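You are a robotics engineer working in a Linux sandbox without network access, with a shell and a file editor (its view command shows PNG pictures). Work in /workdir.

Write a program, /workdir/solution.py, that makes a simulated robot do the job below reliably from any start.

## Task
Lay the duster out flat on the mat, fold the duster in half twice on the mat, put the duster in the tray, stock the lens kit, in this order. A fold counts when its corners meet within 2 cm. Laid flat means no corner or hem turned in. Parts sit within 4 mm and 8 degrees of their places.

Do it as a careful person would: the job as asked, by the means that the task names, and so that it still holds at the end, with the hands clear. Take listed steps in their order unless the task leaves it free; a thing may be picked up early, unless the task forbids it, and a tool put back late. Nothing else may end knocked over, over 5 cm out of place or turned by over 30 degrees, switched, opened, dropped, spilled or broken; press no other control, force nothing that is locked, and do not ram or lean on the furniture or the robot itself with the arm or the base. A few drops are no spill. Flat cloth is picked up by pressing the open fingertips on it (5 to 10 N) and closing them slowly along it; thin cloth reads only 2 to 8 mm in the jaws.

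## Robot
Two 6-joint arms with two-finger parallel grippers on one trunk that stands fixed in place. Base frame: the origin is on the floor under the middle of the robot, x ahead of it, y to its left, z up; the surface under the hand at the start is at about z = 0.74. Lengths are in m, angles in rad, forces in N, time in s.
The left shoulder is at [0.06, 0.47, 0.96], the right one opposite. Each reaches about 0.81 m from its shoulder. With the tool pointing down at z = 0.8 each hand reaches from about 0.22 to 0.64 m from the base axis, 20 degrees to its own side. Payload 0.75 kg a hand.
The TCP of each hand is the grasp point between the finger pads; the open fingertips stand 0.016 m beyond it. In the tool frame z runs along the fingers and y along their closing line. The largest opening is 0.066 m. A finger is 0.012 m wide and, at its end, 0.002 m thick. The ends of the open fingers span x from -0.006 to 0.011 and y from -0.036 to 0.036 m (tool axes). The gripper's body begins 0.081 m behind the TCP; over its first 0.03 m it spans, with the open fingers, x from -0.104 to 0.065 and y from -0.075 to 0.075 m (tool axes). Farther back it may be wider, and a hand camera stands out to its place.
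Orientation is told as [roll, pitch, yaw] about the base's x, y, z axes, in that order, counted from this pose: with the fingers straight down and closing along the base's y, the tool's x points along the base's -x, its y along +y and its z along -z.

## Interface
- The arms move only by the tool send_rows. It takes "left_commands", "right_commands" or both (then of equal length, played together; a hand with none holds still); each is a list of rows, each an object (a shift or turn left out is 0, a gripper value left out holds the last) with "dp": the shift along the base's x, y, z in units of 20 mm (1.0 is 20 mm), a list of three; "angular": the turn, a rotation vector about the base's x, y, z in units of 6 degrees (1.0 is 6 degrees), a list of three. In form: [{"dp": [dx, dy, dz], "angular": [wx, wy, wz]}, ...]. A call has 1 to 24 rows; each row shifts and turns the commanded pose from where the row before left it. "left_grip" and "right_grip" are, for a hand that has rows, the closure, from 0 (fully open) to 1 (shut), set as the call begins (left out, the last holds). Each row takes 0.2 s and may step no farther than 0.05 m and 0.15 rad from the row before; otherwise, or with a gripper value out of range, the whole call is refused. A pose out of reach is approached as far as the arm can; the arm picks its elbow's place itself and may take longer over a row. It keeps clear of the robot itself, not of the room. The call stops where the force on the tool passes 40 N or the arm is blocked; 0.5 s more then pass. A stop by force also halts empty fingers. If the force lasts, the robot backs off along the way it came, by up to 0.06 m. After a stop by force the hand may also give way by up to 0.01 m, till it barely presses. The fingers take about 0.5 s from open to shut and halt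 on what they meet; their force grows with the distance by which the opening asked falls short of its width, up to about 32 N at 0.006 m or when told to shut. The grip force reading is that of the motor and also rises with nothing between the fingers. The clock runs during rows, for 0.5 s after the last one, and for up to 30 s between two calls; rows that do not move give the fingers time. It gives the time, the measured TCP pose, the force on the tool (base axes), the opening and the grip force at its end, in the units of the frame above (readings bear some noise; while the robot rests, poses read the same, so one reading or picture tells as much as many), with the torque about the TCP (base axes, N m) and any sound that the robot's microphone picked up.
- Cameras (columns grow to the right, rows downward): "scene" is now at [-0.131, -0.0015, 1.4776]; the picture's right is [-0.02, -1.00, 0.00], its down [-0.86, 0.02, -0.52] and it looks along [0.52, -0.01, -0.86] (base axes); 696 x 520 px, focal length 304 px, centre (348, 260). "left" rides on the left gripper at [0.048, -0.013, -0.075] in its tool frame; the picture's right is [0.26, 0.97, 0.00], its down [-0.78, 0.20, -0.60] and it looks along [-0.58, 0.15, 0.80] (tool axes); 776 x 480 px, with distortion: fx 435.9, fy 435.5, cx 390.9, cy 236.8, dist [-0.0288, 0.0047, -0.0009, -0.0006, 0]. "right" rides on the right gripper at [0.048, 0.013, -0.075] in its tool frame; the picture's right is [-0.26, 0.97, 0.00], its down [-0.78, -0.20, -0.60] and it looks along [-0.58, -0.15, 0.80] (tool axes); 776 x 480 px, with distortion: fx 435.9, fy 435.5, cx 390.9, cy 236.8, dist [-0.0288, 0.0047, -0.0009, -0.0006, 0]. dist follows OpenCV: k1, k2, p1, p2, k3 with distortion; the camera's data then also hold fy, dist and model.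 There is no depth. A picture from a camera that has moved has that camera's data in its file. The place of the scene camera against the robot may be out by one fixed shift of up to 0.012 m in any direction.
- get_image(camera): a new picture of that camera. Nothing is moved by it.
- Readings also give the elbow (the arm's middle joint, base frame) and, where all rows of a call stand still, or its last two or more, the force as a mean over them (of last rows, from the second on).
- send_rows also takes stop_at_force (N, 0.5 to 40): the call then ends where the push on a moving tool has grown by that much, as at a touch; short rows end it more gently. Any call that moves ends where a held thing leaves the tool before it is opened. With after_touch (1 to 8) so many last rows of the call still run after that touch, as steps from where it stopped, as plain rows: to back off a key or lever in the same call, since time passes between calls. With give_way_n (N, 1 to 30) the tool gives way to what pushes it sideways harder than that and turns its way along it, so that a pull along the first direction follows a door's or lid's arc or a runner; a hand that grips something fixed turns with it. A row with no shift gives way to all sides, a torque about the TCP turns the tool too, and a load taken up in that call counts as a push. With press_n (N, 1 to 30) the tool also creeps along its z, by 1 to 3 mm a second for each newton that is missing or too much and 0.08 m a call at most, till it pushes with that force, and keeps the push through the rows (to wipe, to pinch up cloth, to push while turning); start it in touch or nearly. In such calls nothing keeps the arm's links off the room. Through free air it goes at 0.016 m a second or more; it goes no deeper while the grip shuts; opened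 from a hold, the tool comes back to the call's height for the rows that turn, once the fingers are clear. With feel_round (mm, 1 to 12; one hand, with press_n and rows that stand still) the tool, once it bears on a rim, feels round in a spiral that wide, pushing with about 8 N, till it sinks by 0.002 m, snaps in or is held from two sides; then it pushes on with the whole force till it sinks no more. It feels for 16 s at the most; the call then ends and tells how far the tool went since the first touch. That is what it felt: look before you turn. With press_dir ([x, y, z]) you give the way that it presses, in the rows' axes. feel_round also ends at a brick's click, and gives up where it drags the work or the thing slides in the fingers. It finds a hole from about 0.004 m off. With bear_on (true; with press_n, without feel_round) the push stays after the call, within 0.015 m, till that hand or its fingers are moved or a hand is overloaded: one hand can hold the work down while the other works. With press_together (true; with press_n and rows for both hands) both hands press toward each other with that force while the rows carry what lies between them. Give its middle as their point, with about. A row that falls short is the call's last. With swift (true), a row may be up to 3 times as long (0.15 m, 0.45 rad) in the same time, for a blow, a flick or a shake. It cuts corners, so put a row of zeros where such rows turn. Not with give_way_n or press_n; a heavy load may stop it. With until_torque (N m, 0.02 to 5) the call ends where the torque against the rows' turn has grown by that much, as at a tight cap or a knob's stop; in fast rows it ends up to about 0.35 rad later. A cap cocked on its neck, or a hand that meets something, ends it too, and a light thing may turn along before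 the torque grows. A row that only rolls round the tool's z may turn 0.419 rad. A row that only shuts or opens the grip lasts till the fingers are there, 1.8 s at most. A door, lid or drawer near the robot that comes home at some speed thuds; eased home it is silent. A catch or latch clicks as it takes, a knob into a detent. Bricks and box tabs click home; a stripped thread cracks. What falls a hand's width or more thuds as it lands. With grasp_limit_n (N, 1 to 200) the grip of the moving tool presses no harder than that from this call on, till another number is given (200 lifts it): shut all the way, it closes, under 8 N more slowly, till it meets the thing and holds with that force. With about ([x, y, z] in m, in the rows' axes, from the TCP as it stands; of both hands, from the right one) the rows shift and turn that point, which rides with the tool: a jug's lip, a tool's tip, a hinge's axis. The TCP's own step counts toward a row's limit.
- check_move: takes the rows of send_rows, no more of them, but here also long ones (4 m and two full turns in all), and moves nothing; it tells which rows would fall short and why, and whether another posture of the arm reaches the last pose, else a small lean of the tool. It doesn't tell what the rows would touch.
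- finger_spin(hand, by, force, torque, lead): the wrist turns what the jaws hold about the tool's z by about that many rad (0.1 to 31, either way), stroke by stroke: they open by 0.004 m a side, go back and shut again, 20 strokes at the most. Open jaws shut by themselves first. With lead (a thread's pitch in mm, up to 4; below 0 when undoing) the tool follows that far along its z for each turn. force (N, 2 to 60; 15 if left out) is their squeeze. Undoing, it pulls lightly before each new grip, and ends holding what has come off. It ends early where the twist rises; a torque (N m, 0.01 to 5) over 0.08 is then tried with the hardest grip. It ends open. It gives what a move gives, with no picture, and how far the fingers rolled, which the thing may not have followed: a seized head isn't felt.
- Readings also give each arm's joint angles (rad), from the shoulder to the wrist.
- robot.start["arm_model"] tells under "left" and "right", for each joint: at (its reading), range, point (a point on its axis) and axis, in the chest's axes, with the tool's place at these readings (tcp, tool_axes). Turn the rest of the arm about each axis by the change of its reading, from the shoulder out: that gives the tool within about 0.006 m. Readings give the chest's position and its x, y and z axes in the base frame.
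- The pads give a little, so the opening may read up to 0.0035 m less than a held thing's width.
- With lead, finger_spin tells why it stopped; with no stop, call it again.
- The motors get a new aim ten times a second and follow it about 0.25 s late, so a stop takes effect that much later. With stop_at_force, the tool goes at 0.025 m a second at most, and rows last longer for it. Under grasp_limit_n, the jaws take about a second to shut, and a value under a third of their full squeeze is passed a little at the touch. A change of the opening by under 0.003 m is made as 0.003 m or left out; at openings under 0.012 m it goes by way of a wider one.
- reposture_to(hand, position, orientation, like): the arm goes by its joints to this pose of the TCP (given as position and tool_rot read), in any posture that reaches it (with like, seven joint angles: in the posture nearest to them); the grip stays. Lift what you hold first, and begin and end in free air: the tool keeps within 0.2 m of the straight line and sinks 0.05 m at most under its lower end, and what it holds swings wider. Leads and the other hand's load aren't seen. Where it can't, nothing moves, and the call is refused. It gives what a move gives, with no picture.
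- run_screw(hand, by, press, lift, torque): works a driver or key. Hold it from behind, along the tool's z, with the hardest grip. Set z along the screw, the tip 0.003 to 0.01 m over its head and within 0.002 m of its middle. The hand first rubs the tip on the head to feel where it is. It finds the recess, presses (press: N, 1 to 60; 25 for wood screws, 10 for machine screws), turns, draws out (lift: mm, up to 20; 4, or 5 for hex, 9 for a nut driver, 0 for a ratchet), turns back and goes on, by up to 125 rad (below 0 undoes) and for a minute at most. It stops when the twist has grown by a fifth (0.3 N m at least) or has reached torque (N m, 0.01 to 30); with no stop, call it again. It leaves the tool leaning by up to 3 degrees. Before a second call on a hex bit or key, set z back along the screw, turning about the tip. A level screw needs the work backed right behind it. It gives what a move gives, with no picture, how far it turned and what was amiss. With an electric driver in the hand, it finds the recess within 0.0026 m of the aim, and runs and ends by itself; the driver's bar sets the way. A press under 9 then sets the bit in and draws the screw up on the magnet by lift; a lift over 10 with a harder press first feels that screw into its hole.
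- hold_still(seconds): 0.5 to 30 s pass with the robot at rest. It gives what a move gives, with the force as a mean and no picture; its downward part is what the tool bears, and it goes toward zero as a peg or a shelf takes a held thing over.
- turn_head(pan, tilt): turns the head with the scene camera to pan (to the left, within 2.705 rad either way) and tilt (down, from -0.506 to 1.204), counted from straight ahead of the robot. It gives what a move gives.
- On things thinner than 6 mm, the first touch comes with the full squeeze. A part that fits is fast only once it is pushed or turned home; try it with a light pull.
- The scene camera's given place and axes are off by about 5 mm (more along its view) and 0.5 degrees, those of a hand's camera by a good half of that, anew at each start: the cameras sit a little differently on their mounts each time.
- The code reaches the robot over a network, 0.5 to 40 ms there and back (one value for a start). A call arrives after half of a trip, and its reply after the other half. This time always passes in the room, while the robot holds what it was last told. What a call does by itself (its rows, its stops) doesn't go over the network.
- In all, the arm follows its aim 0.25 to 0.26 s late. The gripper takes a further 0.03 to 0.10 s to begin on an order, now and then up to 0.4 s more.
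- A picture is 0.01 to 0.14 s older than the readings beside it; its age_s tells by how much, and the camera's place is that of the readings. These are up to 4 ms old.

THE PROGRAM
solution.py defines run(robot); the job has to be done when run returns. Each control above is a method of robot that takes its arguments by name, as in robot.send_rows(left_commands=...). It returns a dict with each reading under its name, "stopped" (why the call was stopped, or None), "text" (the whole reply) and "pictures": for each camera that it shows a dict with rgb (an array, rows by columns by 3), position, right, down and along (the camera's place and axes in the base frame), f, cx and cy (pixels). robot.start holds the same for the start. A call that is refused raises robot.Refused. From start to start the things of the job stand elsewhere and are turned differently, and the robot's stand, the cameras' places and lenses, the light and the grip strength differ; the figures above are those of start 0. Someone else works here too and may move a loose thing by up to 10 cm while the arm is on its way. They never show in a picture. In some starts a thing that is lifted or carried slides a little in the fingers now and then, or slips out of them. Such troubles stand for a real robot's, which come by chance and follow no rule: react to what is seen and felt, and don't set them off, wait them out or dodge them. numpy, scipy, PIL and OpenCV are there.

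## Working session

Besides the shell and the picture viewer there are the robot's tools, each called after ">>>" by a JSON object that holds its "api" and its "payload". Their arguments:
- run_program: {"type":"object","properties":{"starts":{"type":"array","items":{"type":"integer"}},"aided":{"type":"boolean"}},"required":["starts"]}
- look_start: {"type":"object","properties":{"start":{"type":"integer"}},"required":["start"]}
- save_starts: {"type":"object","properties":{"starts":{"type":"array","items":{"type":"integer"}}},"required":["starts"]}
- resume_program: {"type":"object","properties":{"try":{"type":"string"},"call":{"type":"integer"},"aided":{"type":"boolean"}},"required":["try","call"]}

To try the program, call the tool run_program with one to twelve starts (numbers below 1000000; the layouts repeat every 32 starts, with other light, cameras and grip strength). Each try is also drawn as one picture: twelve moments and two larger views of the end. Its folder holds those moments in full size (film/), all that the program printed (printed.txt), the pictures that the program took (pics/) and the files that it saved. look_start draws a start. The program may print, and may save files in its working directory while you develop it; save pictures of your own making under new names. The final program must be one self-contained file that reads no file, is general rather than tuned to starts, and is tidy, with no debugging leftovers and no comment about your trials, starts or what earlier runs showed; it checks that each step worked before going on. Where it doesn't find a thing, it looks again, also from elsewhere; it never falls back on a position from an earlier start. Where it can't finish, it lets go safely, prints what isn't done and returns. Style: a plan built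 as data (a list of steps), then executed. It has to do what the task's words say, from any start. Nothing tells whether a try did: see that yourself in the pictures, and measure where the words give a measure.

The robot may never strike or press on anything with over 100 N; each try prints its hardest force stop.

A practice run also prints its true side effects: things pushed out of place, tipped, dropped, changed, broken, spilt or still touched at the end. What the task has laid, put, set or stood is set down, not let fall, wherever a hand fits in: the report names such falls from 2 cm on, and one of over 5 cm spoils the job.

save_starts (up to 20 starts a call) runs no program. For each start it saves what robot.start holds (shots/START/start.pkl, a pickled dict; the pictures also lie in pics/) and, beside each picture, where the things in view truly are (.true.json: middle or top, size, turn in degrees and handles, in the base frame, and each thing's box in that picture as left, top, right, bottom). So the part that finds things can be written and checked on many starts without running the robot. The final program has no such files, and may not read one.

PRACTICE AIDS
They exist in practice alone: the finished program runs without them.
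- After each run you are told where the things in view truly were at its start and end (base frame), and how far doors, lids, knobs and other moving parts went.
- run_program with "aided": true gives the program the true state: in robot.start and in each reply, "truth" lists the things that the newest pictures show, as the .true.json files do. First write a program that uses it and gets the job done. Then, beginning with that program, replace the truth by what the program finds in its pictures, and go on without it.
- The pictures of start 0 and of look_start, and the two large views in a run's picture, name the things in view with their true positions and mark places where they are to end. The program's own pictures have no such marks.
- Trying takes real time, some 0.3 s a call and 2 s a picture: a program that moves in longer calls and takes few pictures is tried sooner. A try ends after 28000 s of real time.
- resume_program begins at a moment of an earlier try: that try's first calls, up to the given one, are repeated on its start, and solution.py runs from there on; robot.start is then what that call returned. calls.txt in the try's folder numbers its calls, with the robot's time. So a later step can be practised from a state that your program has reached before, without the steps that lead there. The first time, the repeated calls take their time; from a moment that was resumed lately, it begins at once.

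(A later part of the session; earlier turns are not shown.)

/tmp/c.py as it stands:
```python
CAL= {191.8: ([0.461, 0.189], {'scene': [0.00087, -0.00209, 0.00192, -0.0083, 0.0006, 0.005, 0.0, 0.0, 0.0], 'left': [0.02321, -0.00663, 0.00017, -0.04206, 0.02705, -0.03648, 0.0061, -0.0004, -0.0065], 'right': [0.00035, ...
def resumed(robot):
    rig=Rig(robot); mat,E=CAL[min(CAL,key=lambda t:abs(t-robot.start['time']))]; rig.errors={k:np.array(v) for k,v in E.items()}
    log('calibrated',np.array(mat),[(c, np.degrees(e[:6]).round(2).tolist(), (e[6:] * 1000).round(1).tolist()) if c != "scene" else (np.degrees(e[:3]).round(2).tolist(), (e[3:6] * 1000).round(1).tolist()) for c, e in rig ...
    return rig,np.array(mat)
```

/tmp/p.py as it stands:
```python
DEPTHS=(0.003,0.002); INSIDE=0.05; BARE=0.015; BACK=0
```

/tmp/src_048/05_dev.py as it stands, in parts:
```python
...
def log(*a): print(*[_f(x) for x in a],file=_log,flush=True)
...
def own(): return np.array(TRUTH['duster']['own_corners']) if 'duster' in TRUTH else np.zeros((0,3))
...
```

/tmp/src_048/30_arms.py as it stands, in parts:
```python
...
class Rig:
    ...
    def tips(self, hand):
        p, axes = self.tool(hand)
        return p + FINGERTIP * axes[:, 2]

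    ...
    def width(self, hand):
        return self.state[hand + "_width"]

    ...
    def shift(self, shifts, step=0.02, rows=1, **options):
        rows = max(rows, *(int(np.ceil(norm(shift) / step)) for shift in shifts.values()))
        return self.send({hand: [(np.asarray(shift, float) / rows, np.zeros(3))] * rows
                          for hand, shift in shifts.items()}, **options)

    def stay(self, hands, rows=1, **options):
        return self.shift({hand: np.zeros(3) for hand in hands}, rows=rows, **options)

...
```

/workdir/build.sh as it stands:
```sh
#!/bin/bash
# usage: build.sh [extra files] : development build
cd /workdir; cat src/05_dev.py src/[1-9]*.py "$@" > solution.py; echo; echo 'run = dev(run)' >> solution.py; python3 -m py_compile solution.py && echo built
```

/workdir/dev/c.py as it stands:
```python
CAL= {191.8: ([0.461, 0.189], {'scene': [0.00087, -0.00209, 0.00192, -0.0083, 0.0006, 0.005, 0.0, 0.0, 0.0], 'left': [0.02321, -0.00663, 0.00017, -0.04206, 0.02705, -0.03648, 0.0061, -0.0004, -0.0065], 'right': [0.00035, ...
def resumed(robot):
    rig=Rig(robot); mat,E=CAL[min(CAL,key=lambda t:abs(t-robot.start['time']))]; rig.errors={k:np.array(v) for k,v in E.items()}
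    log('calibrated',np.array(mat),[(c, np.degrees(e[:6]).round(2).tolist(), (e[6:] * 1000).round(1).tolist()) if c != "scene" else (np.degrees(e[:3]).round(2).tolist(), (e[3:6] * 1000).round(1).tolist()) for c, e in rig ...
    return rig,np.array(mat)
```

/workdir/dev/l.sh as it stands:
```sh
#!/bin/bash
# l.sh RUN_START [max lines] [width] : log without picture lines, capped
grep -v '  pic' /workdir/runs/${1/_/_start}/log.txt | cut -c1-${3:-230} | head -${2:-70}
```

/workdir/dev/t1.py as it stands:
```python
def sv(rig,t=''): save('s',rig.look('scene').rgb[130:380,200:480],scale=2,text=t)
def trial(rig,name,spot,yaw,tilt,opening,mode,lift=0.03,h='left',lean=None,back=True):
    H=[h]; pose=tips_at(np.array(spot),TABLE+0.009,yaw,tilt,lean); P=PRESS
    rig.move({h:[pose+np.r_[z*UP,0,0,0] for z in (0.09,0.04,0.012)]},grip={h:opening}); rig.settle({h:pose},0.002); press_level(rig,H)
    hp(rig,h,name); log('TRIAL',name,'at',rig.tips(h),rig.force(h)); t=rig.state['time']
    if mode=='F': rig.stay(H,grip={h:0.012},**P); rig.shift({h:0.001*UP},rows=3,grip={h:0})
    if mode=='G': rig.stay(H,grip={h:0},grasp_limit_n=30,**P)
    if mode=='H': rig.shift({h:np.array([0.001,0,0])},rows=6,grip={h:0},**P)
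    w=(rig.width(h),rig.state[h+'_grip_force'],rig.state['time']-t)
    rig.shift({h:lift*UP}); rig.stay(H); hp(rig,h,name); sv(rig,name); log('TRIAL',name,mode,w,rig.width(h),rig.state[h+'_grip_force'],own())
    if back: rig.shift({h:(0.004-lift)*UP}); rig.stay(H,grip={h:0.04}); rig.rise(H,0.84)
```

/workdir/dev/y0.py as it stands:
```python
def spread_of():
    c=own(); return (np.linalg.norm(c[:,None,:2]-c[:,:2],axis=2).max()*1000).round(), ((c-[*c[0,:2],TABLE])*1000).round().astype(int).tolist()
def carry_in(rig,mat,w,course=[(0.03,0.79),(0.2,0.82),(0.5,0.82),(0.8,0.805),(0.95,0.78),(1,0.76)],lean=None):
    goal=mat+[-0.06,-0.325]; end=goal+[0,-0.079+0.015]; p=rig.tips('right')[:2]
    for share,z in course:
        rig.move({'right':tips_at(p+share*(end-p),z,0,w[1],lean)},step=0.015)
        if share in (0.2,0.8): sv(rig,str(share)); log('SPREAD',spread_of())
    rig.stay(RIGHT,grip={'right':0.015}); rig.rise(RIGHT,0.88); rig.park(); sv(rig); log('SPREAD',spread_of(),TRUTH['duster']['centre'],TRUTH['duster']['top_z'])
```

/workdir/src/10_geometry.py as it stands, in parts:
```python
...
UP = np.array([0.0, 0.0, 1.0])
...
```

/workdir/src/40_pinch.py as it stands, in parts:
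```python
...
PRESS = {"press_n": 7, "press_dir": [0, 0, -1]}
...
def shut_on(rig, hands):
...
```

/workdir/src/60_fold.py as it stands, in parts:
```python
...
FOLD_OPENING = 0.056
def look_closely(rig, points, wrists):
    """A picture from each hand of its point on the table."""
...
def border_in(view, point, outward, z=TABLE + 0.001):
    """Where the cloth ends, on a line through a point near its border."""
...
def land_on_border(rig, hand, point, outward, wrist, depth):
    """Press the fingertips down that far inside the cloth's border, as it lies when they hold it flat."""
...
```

```bash
cd /workdir && dev/l.sh 054_1 200 200 | grep -v '^  >' | tail -n +8; python3 dev/m.py 054_1 4 400 h,v,s 2 30
```

```text
MARK 17 {'left': [0.444, 0.166], 'right': [0.446, 0.025]} 90.4075
TOUCH ['right', [-0.2, -3.4], [-0.7, 0.2, -0.1], [-3.0, -5.0, 6.7]]
SLID [-2.862, -15.412] [[0.286, 0.159, 0.745], [0.29, 0.15, 0.746], [0.595, 0.163, 0.746], [0.601, 0.167, 0.744]]
AIM left 0.7448 [8.3, 8.0]
TOUCH ['left', [-2.4, 5.0], [0.5, 0.6, -0.4], [-5.8, 3.7, 10.7]]
AIM left 0.7446 [3.2, 3.6]
TOUCH ['left', [0.0, 0.3], [0.3, 0.2, 0.2], [-5.7, 2.3, 8.7]]
SHUT left [0.448, 0.162, 0.748] [[0.287, 0.159, 0.744], [0.291, 0.15, 0.745], [0.594, 0.163, 0.745], [0.6, 0.167, 0.743]]
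FREE [[0.287, 0.159, 0.744], [0.294, 0.148, 0.745], [0.592, 0.158, 0.745], [0.6, 0.167, 0.744]]
AIM right 0.7452 [15.8, 16.7]
TOUCH ['right', [-1.0, -14.0], [-1.0, 0.6, -0.1], [-2.6, -4.1, 7.6]]
AIM right 0.7451 [-9.7, -0.5]
TOUCH ['right', [-0.4, 7.2], [-0.3, 0.2, -0.3], [-1.1, -1.0, 7.3]]
AIM right 0.7452 [-1.9, 2.9]
TOUCH ['right', [-2.2, 1.5], [-0.1, -0.0, 0.5], [-2.2, -3.7, 8.4]]
AIM right 0.7451 [4.1, 3.3]
TOUCH ['right', [-0.9, -1.8], [0.3, -0.2, 0.2], [-3.6, -5.5, 8.1]]
SHUT right [0.447, 0.029, 0.749] [[0.286, 0.153, 0.744], [0.3, 0.125, 0.743], [0.584, 0.139, 0.742], [0.6, 0.161, 0.748]]
HUNG [[0.409, 0.061, 0.744], [0.467, 0.083, 0.751], [0.493, 0.08, 0.746], [0.527, 0.103, 0.747]] 0.1192 0.1353
DOWN [[0.409, 0.06, 0.743], [0.447, 0.085, 0.742], [0.455, 0.06, 0.775], [0.523, 0.064, 0.746]] 0.1247
MARK 64
TOP twice A=0.0219 [[[0.408, 0.06, 0.742], [0.447, 0.085, 0.742], [0.454, 0.062, 0.774], [0.523, 0.064, 0.746]], 0.21, 0.795]
SHEET twice [[0.52, 0.106], [0.498, -0.042], [0.322, -0.013], [0.337, 0.145]] [0.149, 0.179, 0.158, 0.187] [0.027, 0.001, 0.02, 0.071] 0.0474 [[3, 42], [3, 109], [0, 113], [0, 111]]
SPREAD [115.0, [[0, 0, 1], [39, 25, 1], [46, 2, 33], [115, 4, 5]]]
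(1600, 1365)
```

View /workdir/pics/a.png

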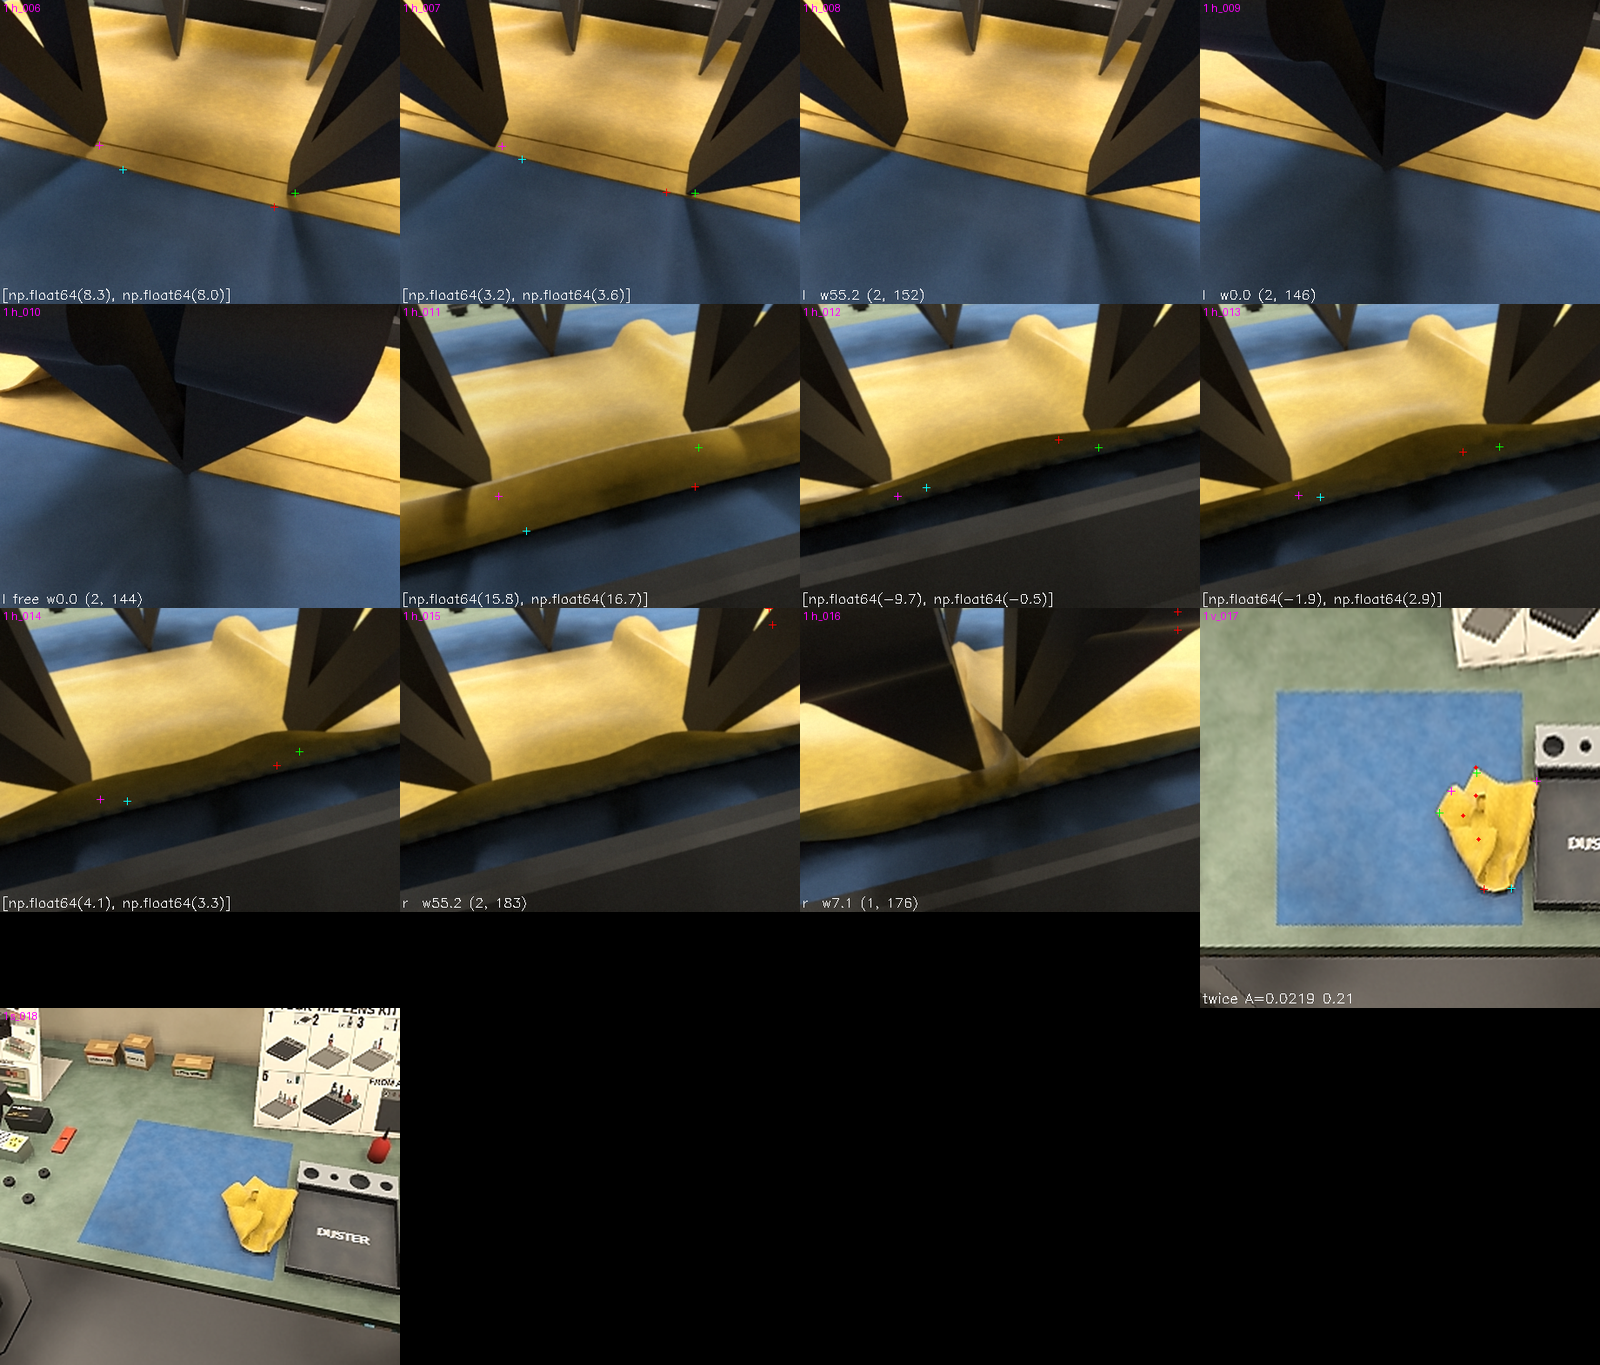

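```bash
cd /workdir && cat > dev/y7.py <<'EOF'
MAXCALLS[0]=400; FOLD_OPENING=0.062
def run(robot):
    rig,mat=resumed(robot); H=['left']; out=np.array([0,1.])
    for x,tilt,d in TRIALS:
        w=(-90,tilt); v=look_closely(rig,{'left':np.array([x,0.31])},{'left':w})['left']
        p=border_in(v,np.array([x,0.31]),out); land_on_border(rig,'left',p,out,w,d); c0=own()[2:,0]; t0=rig.tips('left')
        shut_on(rig,H); log('TRIAL',x,tilt,d,'w',rig.width('left'),'moved',(own()[2:,0]-c0)*1000,'drift',(rig.tips('left')-t0)*1000)
        if rig.width('left')>0.001: rig.stay(H,grip={'left':0.05},**PRESS)
        rig.shift({'left':0.03*UP})
EOF
echo "TRIALS=[(0.436,30,0.0035),(0.396,30,0.002),(0.476,30,0.005),(0.436,20,0.002),(0.396,20,0.0035),(0.476,12,0.002),(0.436,12,0.000),(0.396,30,0.0035),(0.476,30,0.0)]" > /tmp/p.py; ./build.sh dev/c.py dev/t1.py dev/y0.py /tmp/p.py dev/y7.py; grep -A8 'AIM left 0.7446' runs/054_start1/log.txt | cut -c1-170;  grep -B5 'SHUT left' runs/053_start1/log.txt | cut -c1-170
```

```text
built
AIM left 0.7446 [3.2, 3.6]
TOUCH ['left', [0.0, 0.3], [0.3, 0.2, 0.2], [-5.7, 2.3, 8.7]]
  pic h_008 l  w55.2 (2, 152) rt 53
  > 38 287.4 l [0.448, 0.17, 0.761] [-90, 1, -30] F[-1.2, 0.6, 6.6] w0.0/24.7  
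  pic h_009 l  w0.0 (2, 146) rt 56
SHUT left [0.448, 0.162, 0.748] [[0.287, 0.159, 0.744], [0.291, 0.15, 0.745], [0.594, 0.163, 0.745], [0.6, 0.167, 0.743]]
  > 40 288.3 r [0.453, 0.042, 0.768] [91, -2, 31] F[3.6, 3.3, -1.2] w0.0654/0.1  
  pic h_010 l free w0.0 (2, 144) rt 58
FREE [[0.287, 0.159, 0.744], [0.294, 0.148, 0.745], [0.592, 0.158, 0.745], [0.6, 0.167, 0.744]]
  > 32 283.6 l [0.444, 0.165, 0.762] [-89, 1, -30] F[-5.2, 3.5, 8.5] w0.0555/0.0  
TOUCH ['left', [-0.9, 0.5], [0.5, 0.4, -0.3], [-5.2, 3.5, 8.5]]
  pic h_008 l  w55.5 (2, 150) rt 138
  > 34 287.6 l [0.448, 0.163, 0.762] [-90, 1, -31] F[-3.3, 1.5, 7.9] w0.0022/33.0  
  pic h_009 l  w2.2 (2, 138) rt 147
SHUT left [0.448, 0.155, 0.749] [[0.31, 0.174, 0.744], [0.309, 0.164, 0.745], [0.586, 0.167, 0.745], [0.59, 0.172, 0.743]]
```

>>> {"api": "resume_program", "payload": {"try": "024_start1", "call": 134, "aided": true}}

```text
start 1: the program ran to its end; ended at 378 s after 161 calls; force stops 0; side effects: lens cloth is still touched; picture: runs/055_start1/film.png
truly, at the start (base frame, m): duster middle [0.448, 0.166, 0.763], its own corners [[0.369, 0.222, 0.741], [0.459, 0.182, 0.742], [0.532, 0.06, 0.741], [0.54, 0.192, 0.742]], 20% lying open; mat top [0.463, 0.189, 0.741], turned -90.0 degrees; tray top [0.403, -0.136, 0.744], turned -90.0 degrees; lens spray bottle middle [0.439, -0.324, 0.788], turned 95.0 degrees; lens brush middle [0.584, -0.278, 0.79], turned -62.0 degrees; air blower middle [0.647, -0.208, 0.79], turned 89.0 degrees; swab tube middle [0.651, -0.292, 0.78], turned 47.0 degrees; tray middle [0.435, -0.136, 0.752], turned -90.0 degrees
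truly, at the end (base frame, m): duster middle [0.437, 0.161, 0.744], its own corners [[0.591, 0.006, 0.741], [0.275, 0.019, 0.741], [0.323, 0.325, 0.741], [0.559, 0.312, 0.741]], 88% lying open; mat top [0.463, 0.189, 0.741], turned -90.0 degrees; tray top [0.403, -0.138, 0.744], turned -91.0 degrees; lens spray bottle middle [0.439, -0.324, 0.788], turned 95.0 degrees; lens brush middle [0.584, -0.278, 0.79], turned -62.0 degrees; air blower middle [0.647, -0.208, 0.79], turned 89.0 degrees; swab tube middle [0.651, -0.292, 0.78], turned 47.0 degrees; thumb nut middle [0.423, 0.534, 0.747], turned -90.0 degrees; thumb nut middle [0.348, 0.534, 0.747], turned -90.0 degrees; clamp bar middle [0.538, 0.539, 0.744], turned 0.0 degrees; thumb nut middle [0.383, 0.599, 0.747], turned -90.0 degrees; supply module middle [0.473, 0.644, 0.761], turned -95.0 degrees; backup battery middle [0.573, 0.644, 0.761], turned -86.0 degrees; screw terminal middle [0.323, 0.684, 0.756], turned -90.0 degrees; tray middle [0.435, -0.138, 0.752], turned -91.0 degrees; screw terminal middle [0.323, 0.716, 0.756], turned -90.0 degrees
EXC
```

```bash
cd /workdir && grep -h 'AIM\|TRIAL\|Error' runs/055_start1/log.txt | grep -B1 'TRIAL\|Error' | grep -v '^--' | cut -c1-200
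```

```text
AIM left 0.7445 [6.5, 5.6]
TRIAL 0.436 30 0.0035 w 0.0056 moved [21.0, -19.0] drift [6.231, 0.287, 0.477]
AIM left 0.7443 [7.2, -2.5]
TRIAL 0.396 30 0.002 w 0.0019 moved [9.0, -3.0] drift [0.198, -0.53, 0.041]
AIM left 0.7446 [4.0, 6.6]
TRIAL 0.476 30 0.005 w 0.0022 moved [0.0, -15.0] drift [3.948, 0.176, 0.121]
AIM left 0.7443 [-0.9, 7.1]
TRIAL 0.436 20 0.002 w 0.0062 moved [14.0, -8.0] drift [3.477, -0.101, 0.14]
AIM left 0.7443 [10.1, -3.9]
TRIAL 0.396 20 0.0035 w 0.0037 moved [26.0, 0.0] drift [3.347, -0.935, -0.261]
AIM left 0.7443 [2.7, 4.4]
TRIAL 0.476 12 0.002 w 0.0015 moved [0.0, -19.0] drift [3.723, 0.424, -0.06]
AIM left 0.7438 [0.9, 0.3]
TRIAL 0.436 12 0.0 w 0.0081 moved [0.0, 0.0] drift [3.981, -0.581, -0.208]
```

```bash
cd /workdir && wc -l src/* && cat build.sh && cat src/05_dev.py src/10_geometry.py
```

```text
   62 src/05_dev.py
  133 src/10_geometry.py
  153 src/20_pictures.py
   54 src/25_fitting.py
  195 src/30_arms.py
  249 src/40_pinch.py
  299 src/50_spread.py
  146 src/60_fold.py
  175 src/75_kitsight.py
  246 src/80_kit.py
 1712 total
#!/bin/bash
# usage: build.sh [extra files] : development build
cd /workdir; cat src/05_dev.py src/[1-9]*.py "$@" > solution.py; echo; echo 'run = dev(run)' >> solution.py; python3 -m py_compile solution.py && echo built
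import time, pickle, traceback
import numpy as np, cv2
_T0=time.time(); _log=open('log.txt','w'); _N=[0]; TRUTH={}; _calls=[0]; MAXCALLS=[150]
def _f(x):
    if isinstance(x,np.ndarray): return np.round(x,3).tolist()
    if isinstance(x,(float,np.floating)): return round(float(x),4)
    if isinstance(x,(list,tuple)): return [_f(y) for y in x]
    if isinstance(x,dict): return {k:_f(y) for k,y in x.items()}
    return x
def log(*a): print(*[_f(x) for x in a],file=_log,flush=True)
def show(rig,hands):
    L=rig.state
    log('  >',_calls[0],L['time'],*[f"{h[0]} {_f(rig.pose(h)[:3])} {rig.pose(h)[3:].round().astype(int).tolist()} F{L[h+'_contact_force']} w{L[h+'_width']}/{L[h+'_grip_force']}" for h in hands],(L['stopped'] or '')[:100],'SHORT '+L['text'][L['text'].find('short by')-90:][:160].replace('\n',' ') if 'short by' in L['text'] else '')
def save(name,rgb,marks=(),text='',scale=1):
    im=cv2.resize(np.ascontiguousarray(rgb),None,fx=scale,fy=scale,interpolation=cv2.INTER_CUBIC)
    for i,m in enumerate(marks):
        if np.abs(m).max()<1e4: cv2.drawMarker(im,tuple(int(round((v+0.5)*scale)) for v in m),[(255,0,255),(0,255,0),(255,0,0),(0,255,255)][i%4],0,9,1)
    if im.shape[:2]==(480,776): im=np.ascontiguousarray(im[::-1,::-1])
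    cv2.putText(im,text,(2,im.shape[0]-6),0,0.5,(255,255,255))
    _N[0]+=1; cv2.imwrite(f'{name}_{_N[0]:03d}.png',im[...,::-1]); log('  pic',f'{name}_{_N[0]:03d}',text,'rt',round(time.time()-_T0))
def dump(name,obj): pickle.dump(obj,open(f'{name}_{_N[0]:03d}.pkl','wb'))
class Spy:
    def __init__(s,r): s._r=r; s.start=r.start; s.Refused=r.Refused; s._t(r.start)
    def _t(s,o):
        for t in o.get('truth') or []: TRUTH[t['name']+('2' if t['name']=='tray' and 'top' in t else '')]=t
    def __getattr__(s,k):
        def f(**kw):
            _calls[0]+=1; assert _calls[0]<MAXCALLS[0],'too many calls'; o=getattr(s._r,k)(**kw); s._t(o); return o
        return f
def dev(fn):
    def run(robot):
        try: fn(Spy(robot))
        except Exception: log(traceback.format_exc()); print('EXC')
    return run
def own(): return np.array(TRUTH['duster']['own_corners']) if 'duster' in TRUTH else np.zeros((0,3))
def off_corner(p):
    c=own()
    if not len(c): return None
    d=np.linalg.norm(c[:,:len(p)]-p,axis=1); return (int(d.argmin()),round(d.min()*1000))
def hp(rig,h,text=''):
    v=rig.look(h); p,a=rig.tool(h); w=rig.width(h)/2; im=v.rgb.copy()
    for c in own(): cv2.drawMarker(im,tuple(int(x) for x in np.clip(v.project(c),-999,999)),(255,0,0),0,9,1)
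    save('h',np.ascontiguousarray(im[::-1,::-1][130:480,160:620]),text=f"{h[0]} {text} w{rig.width(h)*1000:.1f} {off_corner(rig.tips(h))}")
def vp(view,chart,text,marks=()):
    im=chart.rgb.copy(); t=TRUTH.get('duster')
    for i,c in enumerate(own()): cv2.circle(im,tuple(int(round(x)) for x in chart.pixels(view.on_plane(view.project(c)))),2,(255,0,0),-1)
    log('TOP',text,t and (t['own_corners'],t['lies_open'],t['top_z']))
    save('v',im,[chart.pixels(m) for m in marks],f"{text} {t and t['lies_open']}")
def _dots(v,pts,im,col):
    for q in v.project(np.array(pts)): cv2.circle(im,tuple(np.clip(q,-999,1999).round().astype(int).tolist()),1,col,-1)
def kp(v,p,foot,axis,text):
    im=(255*(v.rgb/255.)**0.7).astype(np.uint8); front,side,d,h=[a[0] for a in facing(v,foot[None],axis[None])]
    z,r,sl,_=p.slices(0.004).T; g=np.arccos(np.clip((r+sl*(h-z))/d,-1,1))
    pts=[foot+zz*axis+rr*(np.cos(a)*front+np.sin(a)*side) for sg in (1,-1) for zz,rr,a in zip(z,r,sg*g)]
    pts+=[foot+zz*axis+rr*(np.cos(a)*front+np.sin(a)*side) for zz,rr in [(0,p.radius)]+[(b[0],b[2]) for b in p.bands] for a in np.linspace(-1.1,1.1,7)]
    _dots(v,pts,im,(0,255,0)); save('k',im,text=text); log('KP',p.name,text)
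def kr(v,rack,text):
    im=v.rgb.copy(); _dots(v,placed(rack_edges(0),rack)[0],im,(255,0,255)); save('k',im,text=text); log('KR',rack,text)
def true_gap(p):
    if p.name not in TRUTH or 'tray' not in TRUTH: return None
    tr=TRUTH['tray']; yaw=tr['yaw']+90; r0=np.r_[np.array(tr['centre'][:2])+0.108*towards(yaw),RACK_TOP,yaw]; t=TRUTH[p.name]
    return ((hole_of(p,r0)-np.r_[t['centre'][:2],t['foot_top_z'][0]])*1000).round(),t['tilt']
"""Spread the duster, fold it twice, lay it in the tray and stock the lens kit.

Lengths are in metres, angles in degrees, places in the base frame.  A hand's
pose is (x, y, z, yaw, lean_x, lean_y): the jaws close at right angles to the
heading yaw, and the fingers lean from straight down towards (lean_x, lean_y).
"""
from dataclasses import dataclass
from itertools import permutations

import cv2
import numpy as np
from numpy.linalg import norm
from scipy.ndimage import gaussian_filter1d, minimum_filter1d
from scipy.optimize import least_squares
from scipy.spatial.transform import Rotation

HANDS = ("left", "right")
SIDE_OF = {"left": 1, "right": -1}
SHOULDER = {"left": np.array([0.06, 0.47, 0.96]), "right": np.array([0.06, -0.47, 0.96])}
UPPER_ARM, FOREARM, WRIST_TO_TCP = 0.3059, 0.3, 0.2
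FINGERTIP, FULL_OPENING = 0.016, 0.066
PARKED = {"left": (0.25, 0.45, 1.05, -10, 10, 0), "right": (0.25, -0.33, 1.05, 30, 9, 5)}
POSE_SCALE = np.array([1, 1, 1, 0.002, 0.002, 0.002])
UP = np.array([0.0, 0.0, 1.0])
FINGERS_DOWN = np.diag([-1.0, 1.0, -1.0])

TABLE = 0.741
MAT_HALF = np.array([0.19, 0.20])
SIDE = 0.316


class Failed(Exception):
    """A step could not be done."""


# ---------------------------------------------------------------- geometry

def unit(v):
    return np.asarray(v, float) / norm(v)


def heading(v):
    return np.degrees(np.arctan2(v[1], v[0]))


def towards(angle):
    return np.array([np.cos(np.radians(angle)), np.sin(np.radians(angle))])


def wrap(angle):
    return (angle + 180) % 360 - 180


def at(p, z):
    return np.array([p[0], p[1], z], float)


def bearing(hand, p):
    return heading((p[0] - SHOULDER[hand][0], p[1] - SHOULDER[hand][1]))


def turn(rotvec):
    return Rotation.from_rotvec(rotvec).as_matrix()


def turn_between(a, b):
    return Rotation.from_matrix(b @ a.T).as_rotvec()


def leaning(lean_x, lean_y):
    return turn(np.radians([lean_y, -lean_x, 0]))


def tool_axes(yaw, lean_x, lean_y):
    return leaning(lean_x, lean_y) @ turn(UP * np.radians(yaw)) @ FINGERS_DOWN


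def lowest_edge(axes):
    """Where the fingertips first meet the table, from the TCP."""
    return axes @ [np.interp(-axes[2, 0], [-0.15, 0.15], [-0.003, 0.0075]), 0, FINGERTIP]


def tips_at(p, z, yaw, tilt=0, lean=None):
    """The pose with the fingertips over p at height z, tilted towards the heading lean (or yaw)."""
    wrist = np.r_[yaw, tilt * towards(yaw if lean is None else lean)]
    return np.r_[at(p, z) - lowest_edge(tool_axes(*wrist)), wrist]


def posture(hand, p, axes):
    """Joint angles (rad) for a pose, and the tool's twist per radian of each joint."""
    shoulder, along = SHOULDER[hand], axes[:, 2]
    wrist = p - WRIST_TO_TCP * along
    span = wrist - shoulder
    length = np.clip(norm(span), 0.05, UPPER_ARM + FOREARM - 1e-4)
    outward = unit(at(span, 0))
    sideways = np.cross(UP, outward)
    lean = np.arctan2(span @ outward, span[2]) - np.arccos(
        (UPPER_ARM ** 2 + length ** 2 - FOREARM ** 2) / (2 * UPPER_ARM * length))
    bend = np.arccos((length ** 2 - UPPER_ARM ** 2 - FOREARM ** 2) / (2 * UPPER_ARM * FOREARM))
    elbow = shoulder + UPPER_ARM * (outward * np.sin(lean) + UP * np.cos(lean))
    forearm = outward * np.sin(lean + bend) + UP * np.cos(lean + bend)
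    hinge = unit(np.cross(forearm, along) + 1e-9)
    angles = np.array([
        np.arctan2(span[1], span[0]), lean, bend,
        np.arctan2(sideways @ along, np.cross(sideways, forearm) @ along),
        np.arccos(np.clip(forearm @ along, -1, 1)),
        np.arctan2(np.cross(hinge, axes[:, 1]) @ along, hinge @ axes[:, 1])])
    about = np.array([UP, sideways, sideways, forearm, hinge, along])
    levers = p - np.array([shoulder, shoulder, elbow, wrist, wrist, wrist])
    return angles, np.c_[about, np.cross(about, levers)].T


def reachable(hand, pose, least_bend=0.4):
    """Whether a pose keeps clear of joint limits, full stretch and a straight wrist."""
    angles, _ = posture(hand, np.asarray(pose[:3], float), tool_axes(*pose[3:]))
    return bool(np.all(angles > [-1.7, -1.5, least_bend, -1.5, 0.22, -2.85])
                and np.all(angles < [1.7, 1.37, 2.45, 1.5, 2.05, 2.85]))


def leant(pose, lean):
    """The pose with that much more lean, turned about the fingertips."""
    wrist = pose[3:] + np.r_[0, lean]
    return np.r_[pose[:3] + FINGERTIP * (tool_axes(*pose[3:]) - tool_axes(*wrist))[:, 2], wrist]


def within_reach(hand, pose):
    """The pose with the least added lean at which it is reachable; high up, with room to spare."""
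    outward = towards(bearing(hand, pose))
    for least_bend in (np.interp(pose[2], [0.83, 0.95], [0.4, 0.75]), 0.55, 0.4, 0.25):
        for extra in sorted(range(-40, 82, 2), key=abs):
            if reachable(hand, leant(pose, extra * outward), least_bend):
                return leant(pose, extra * outward)
    return pose
```

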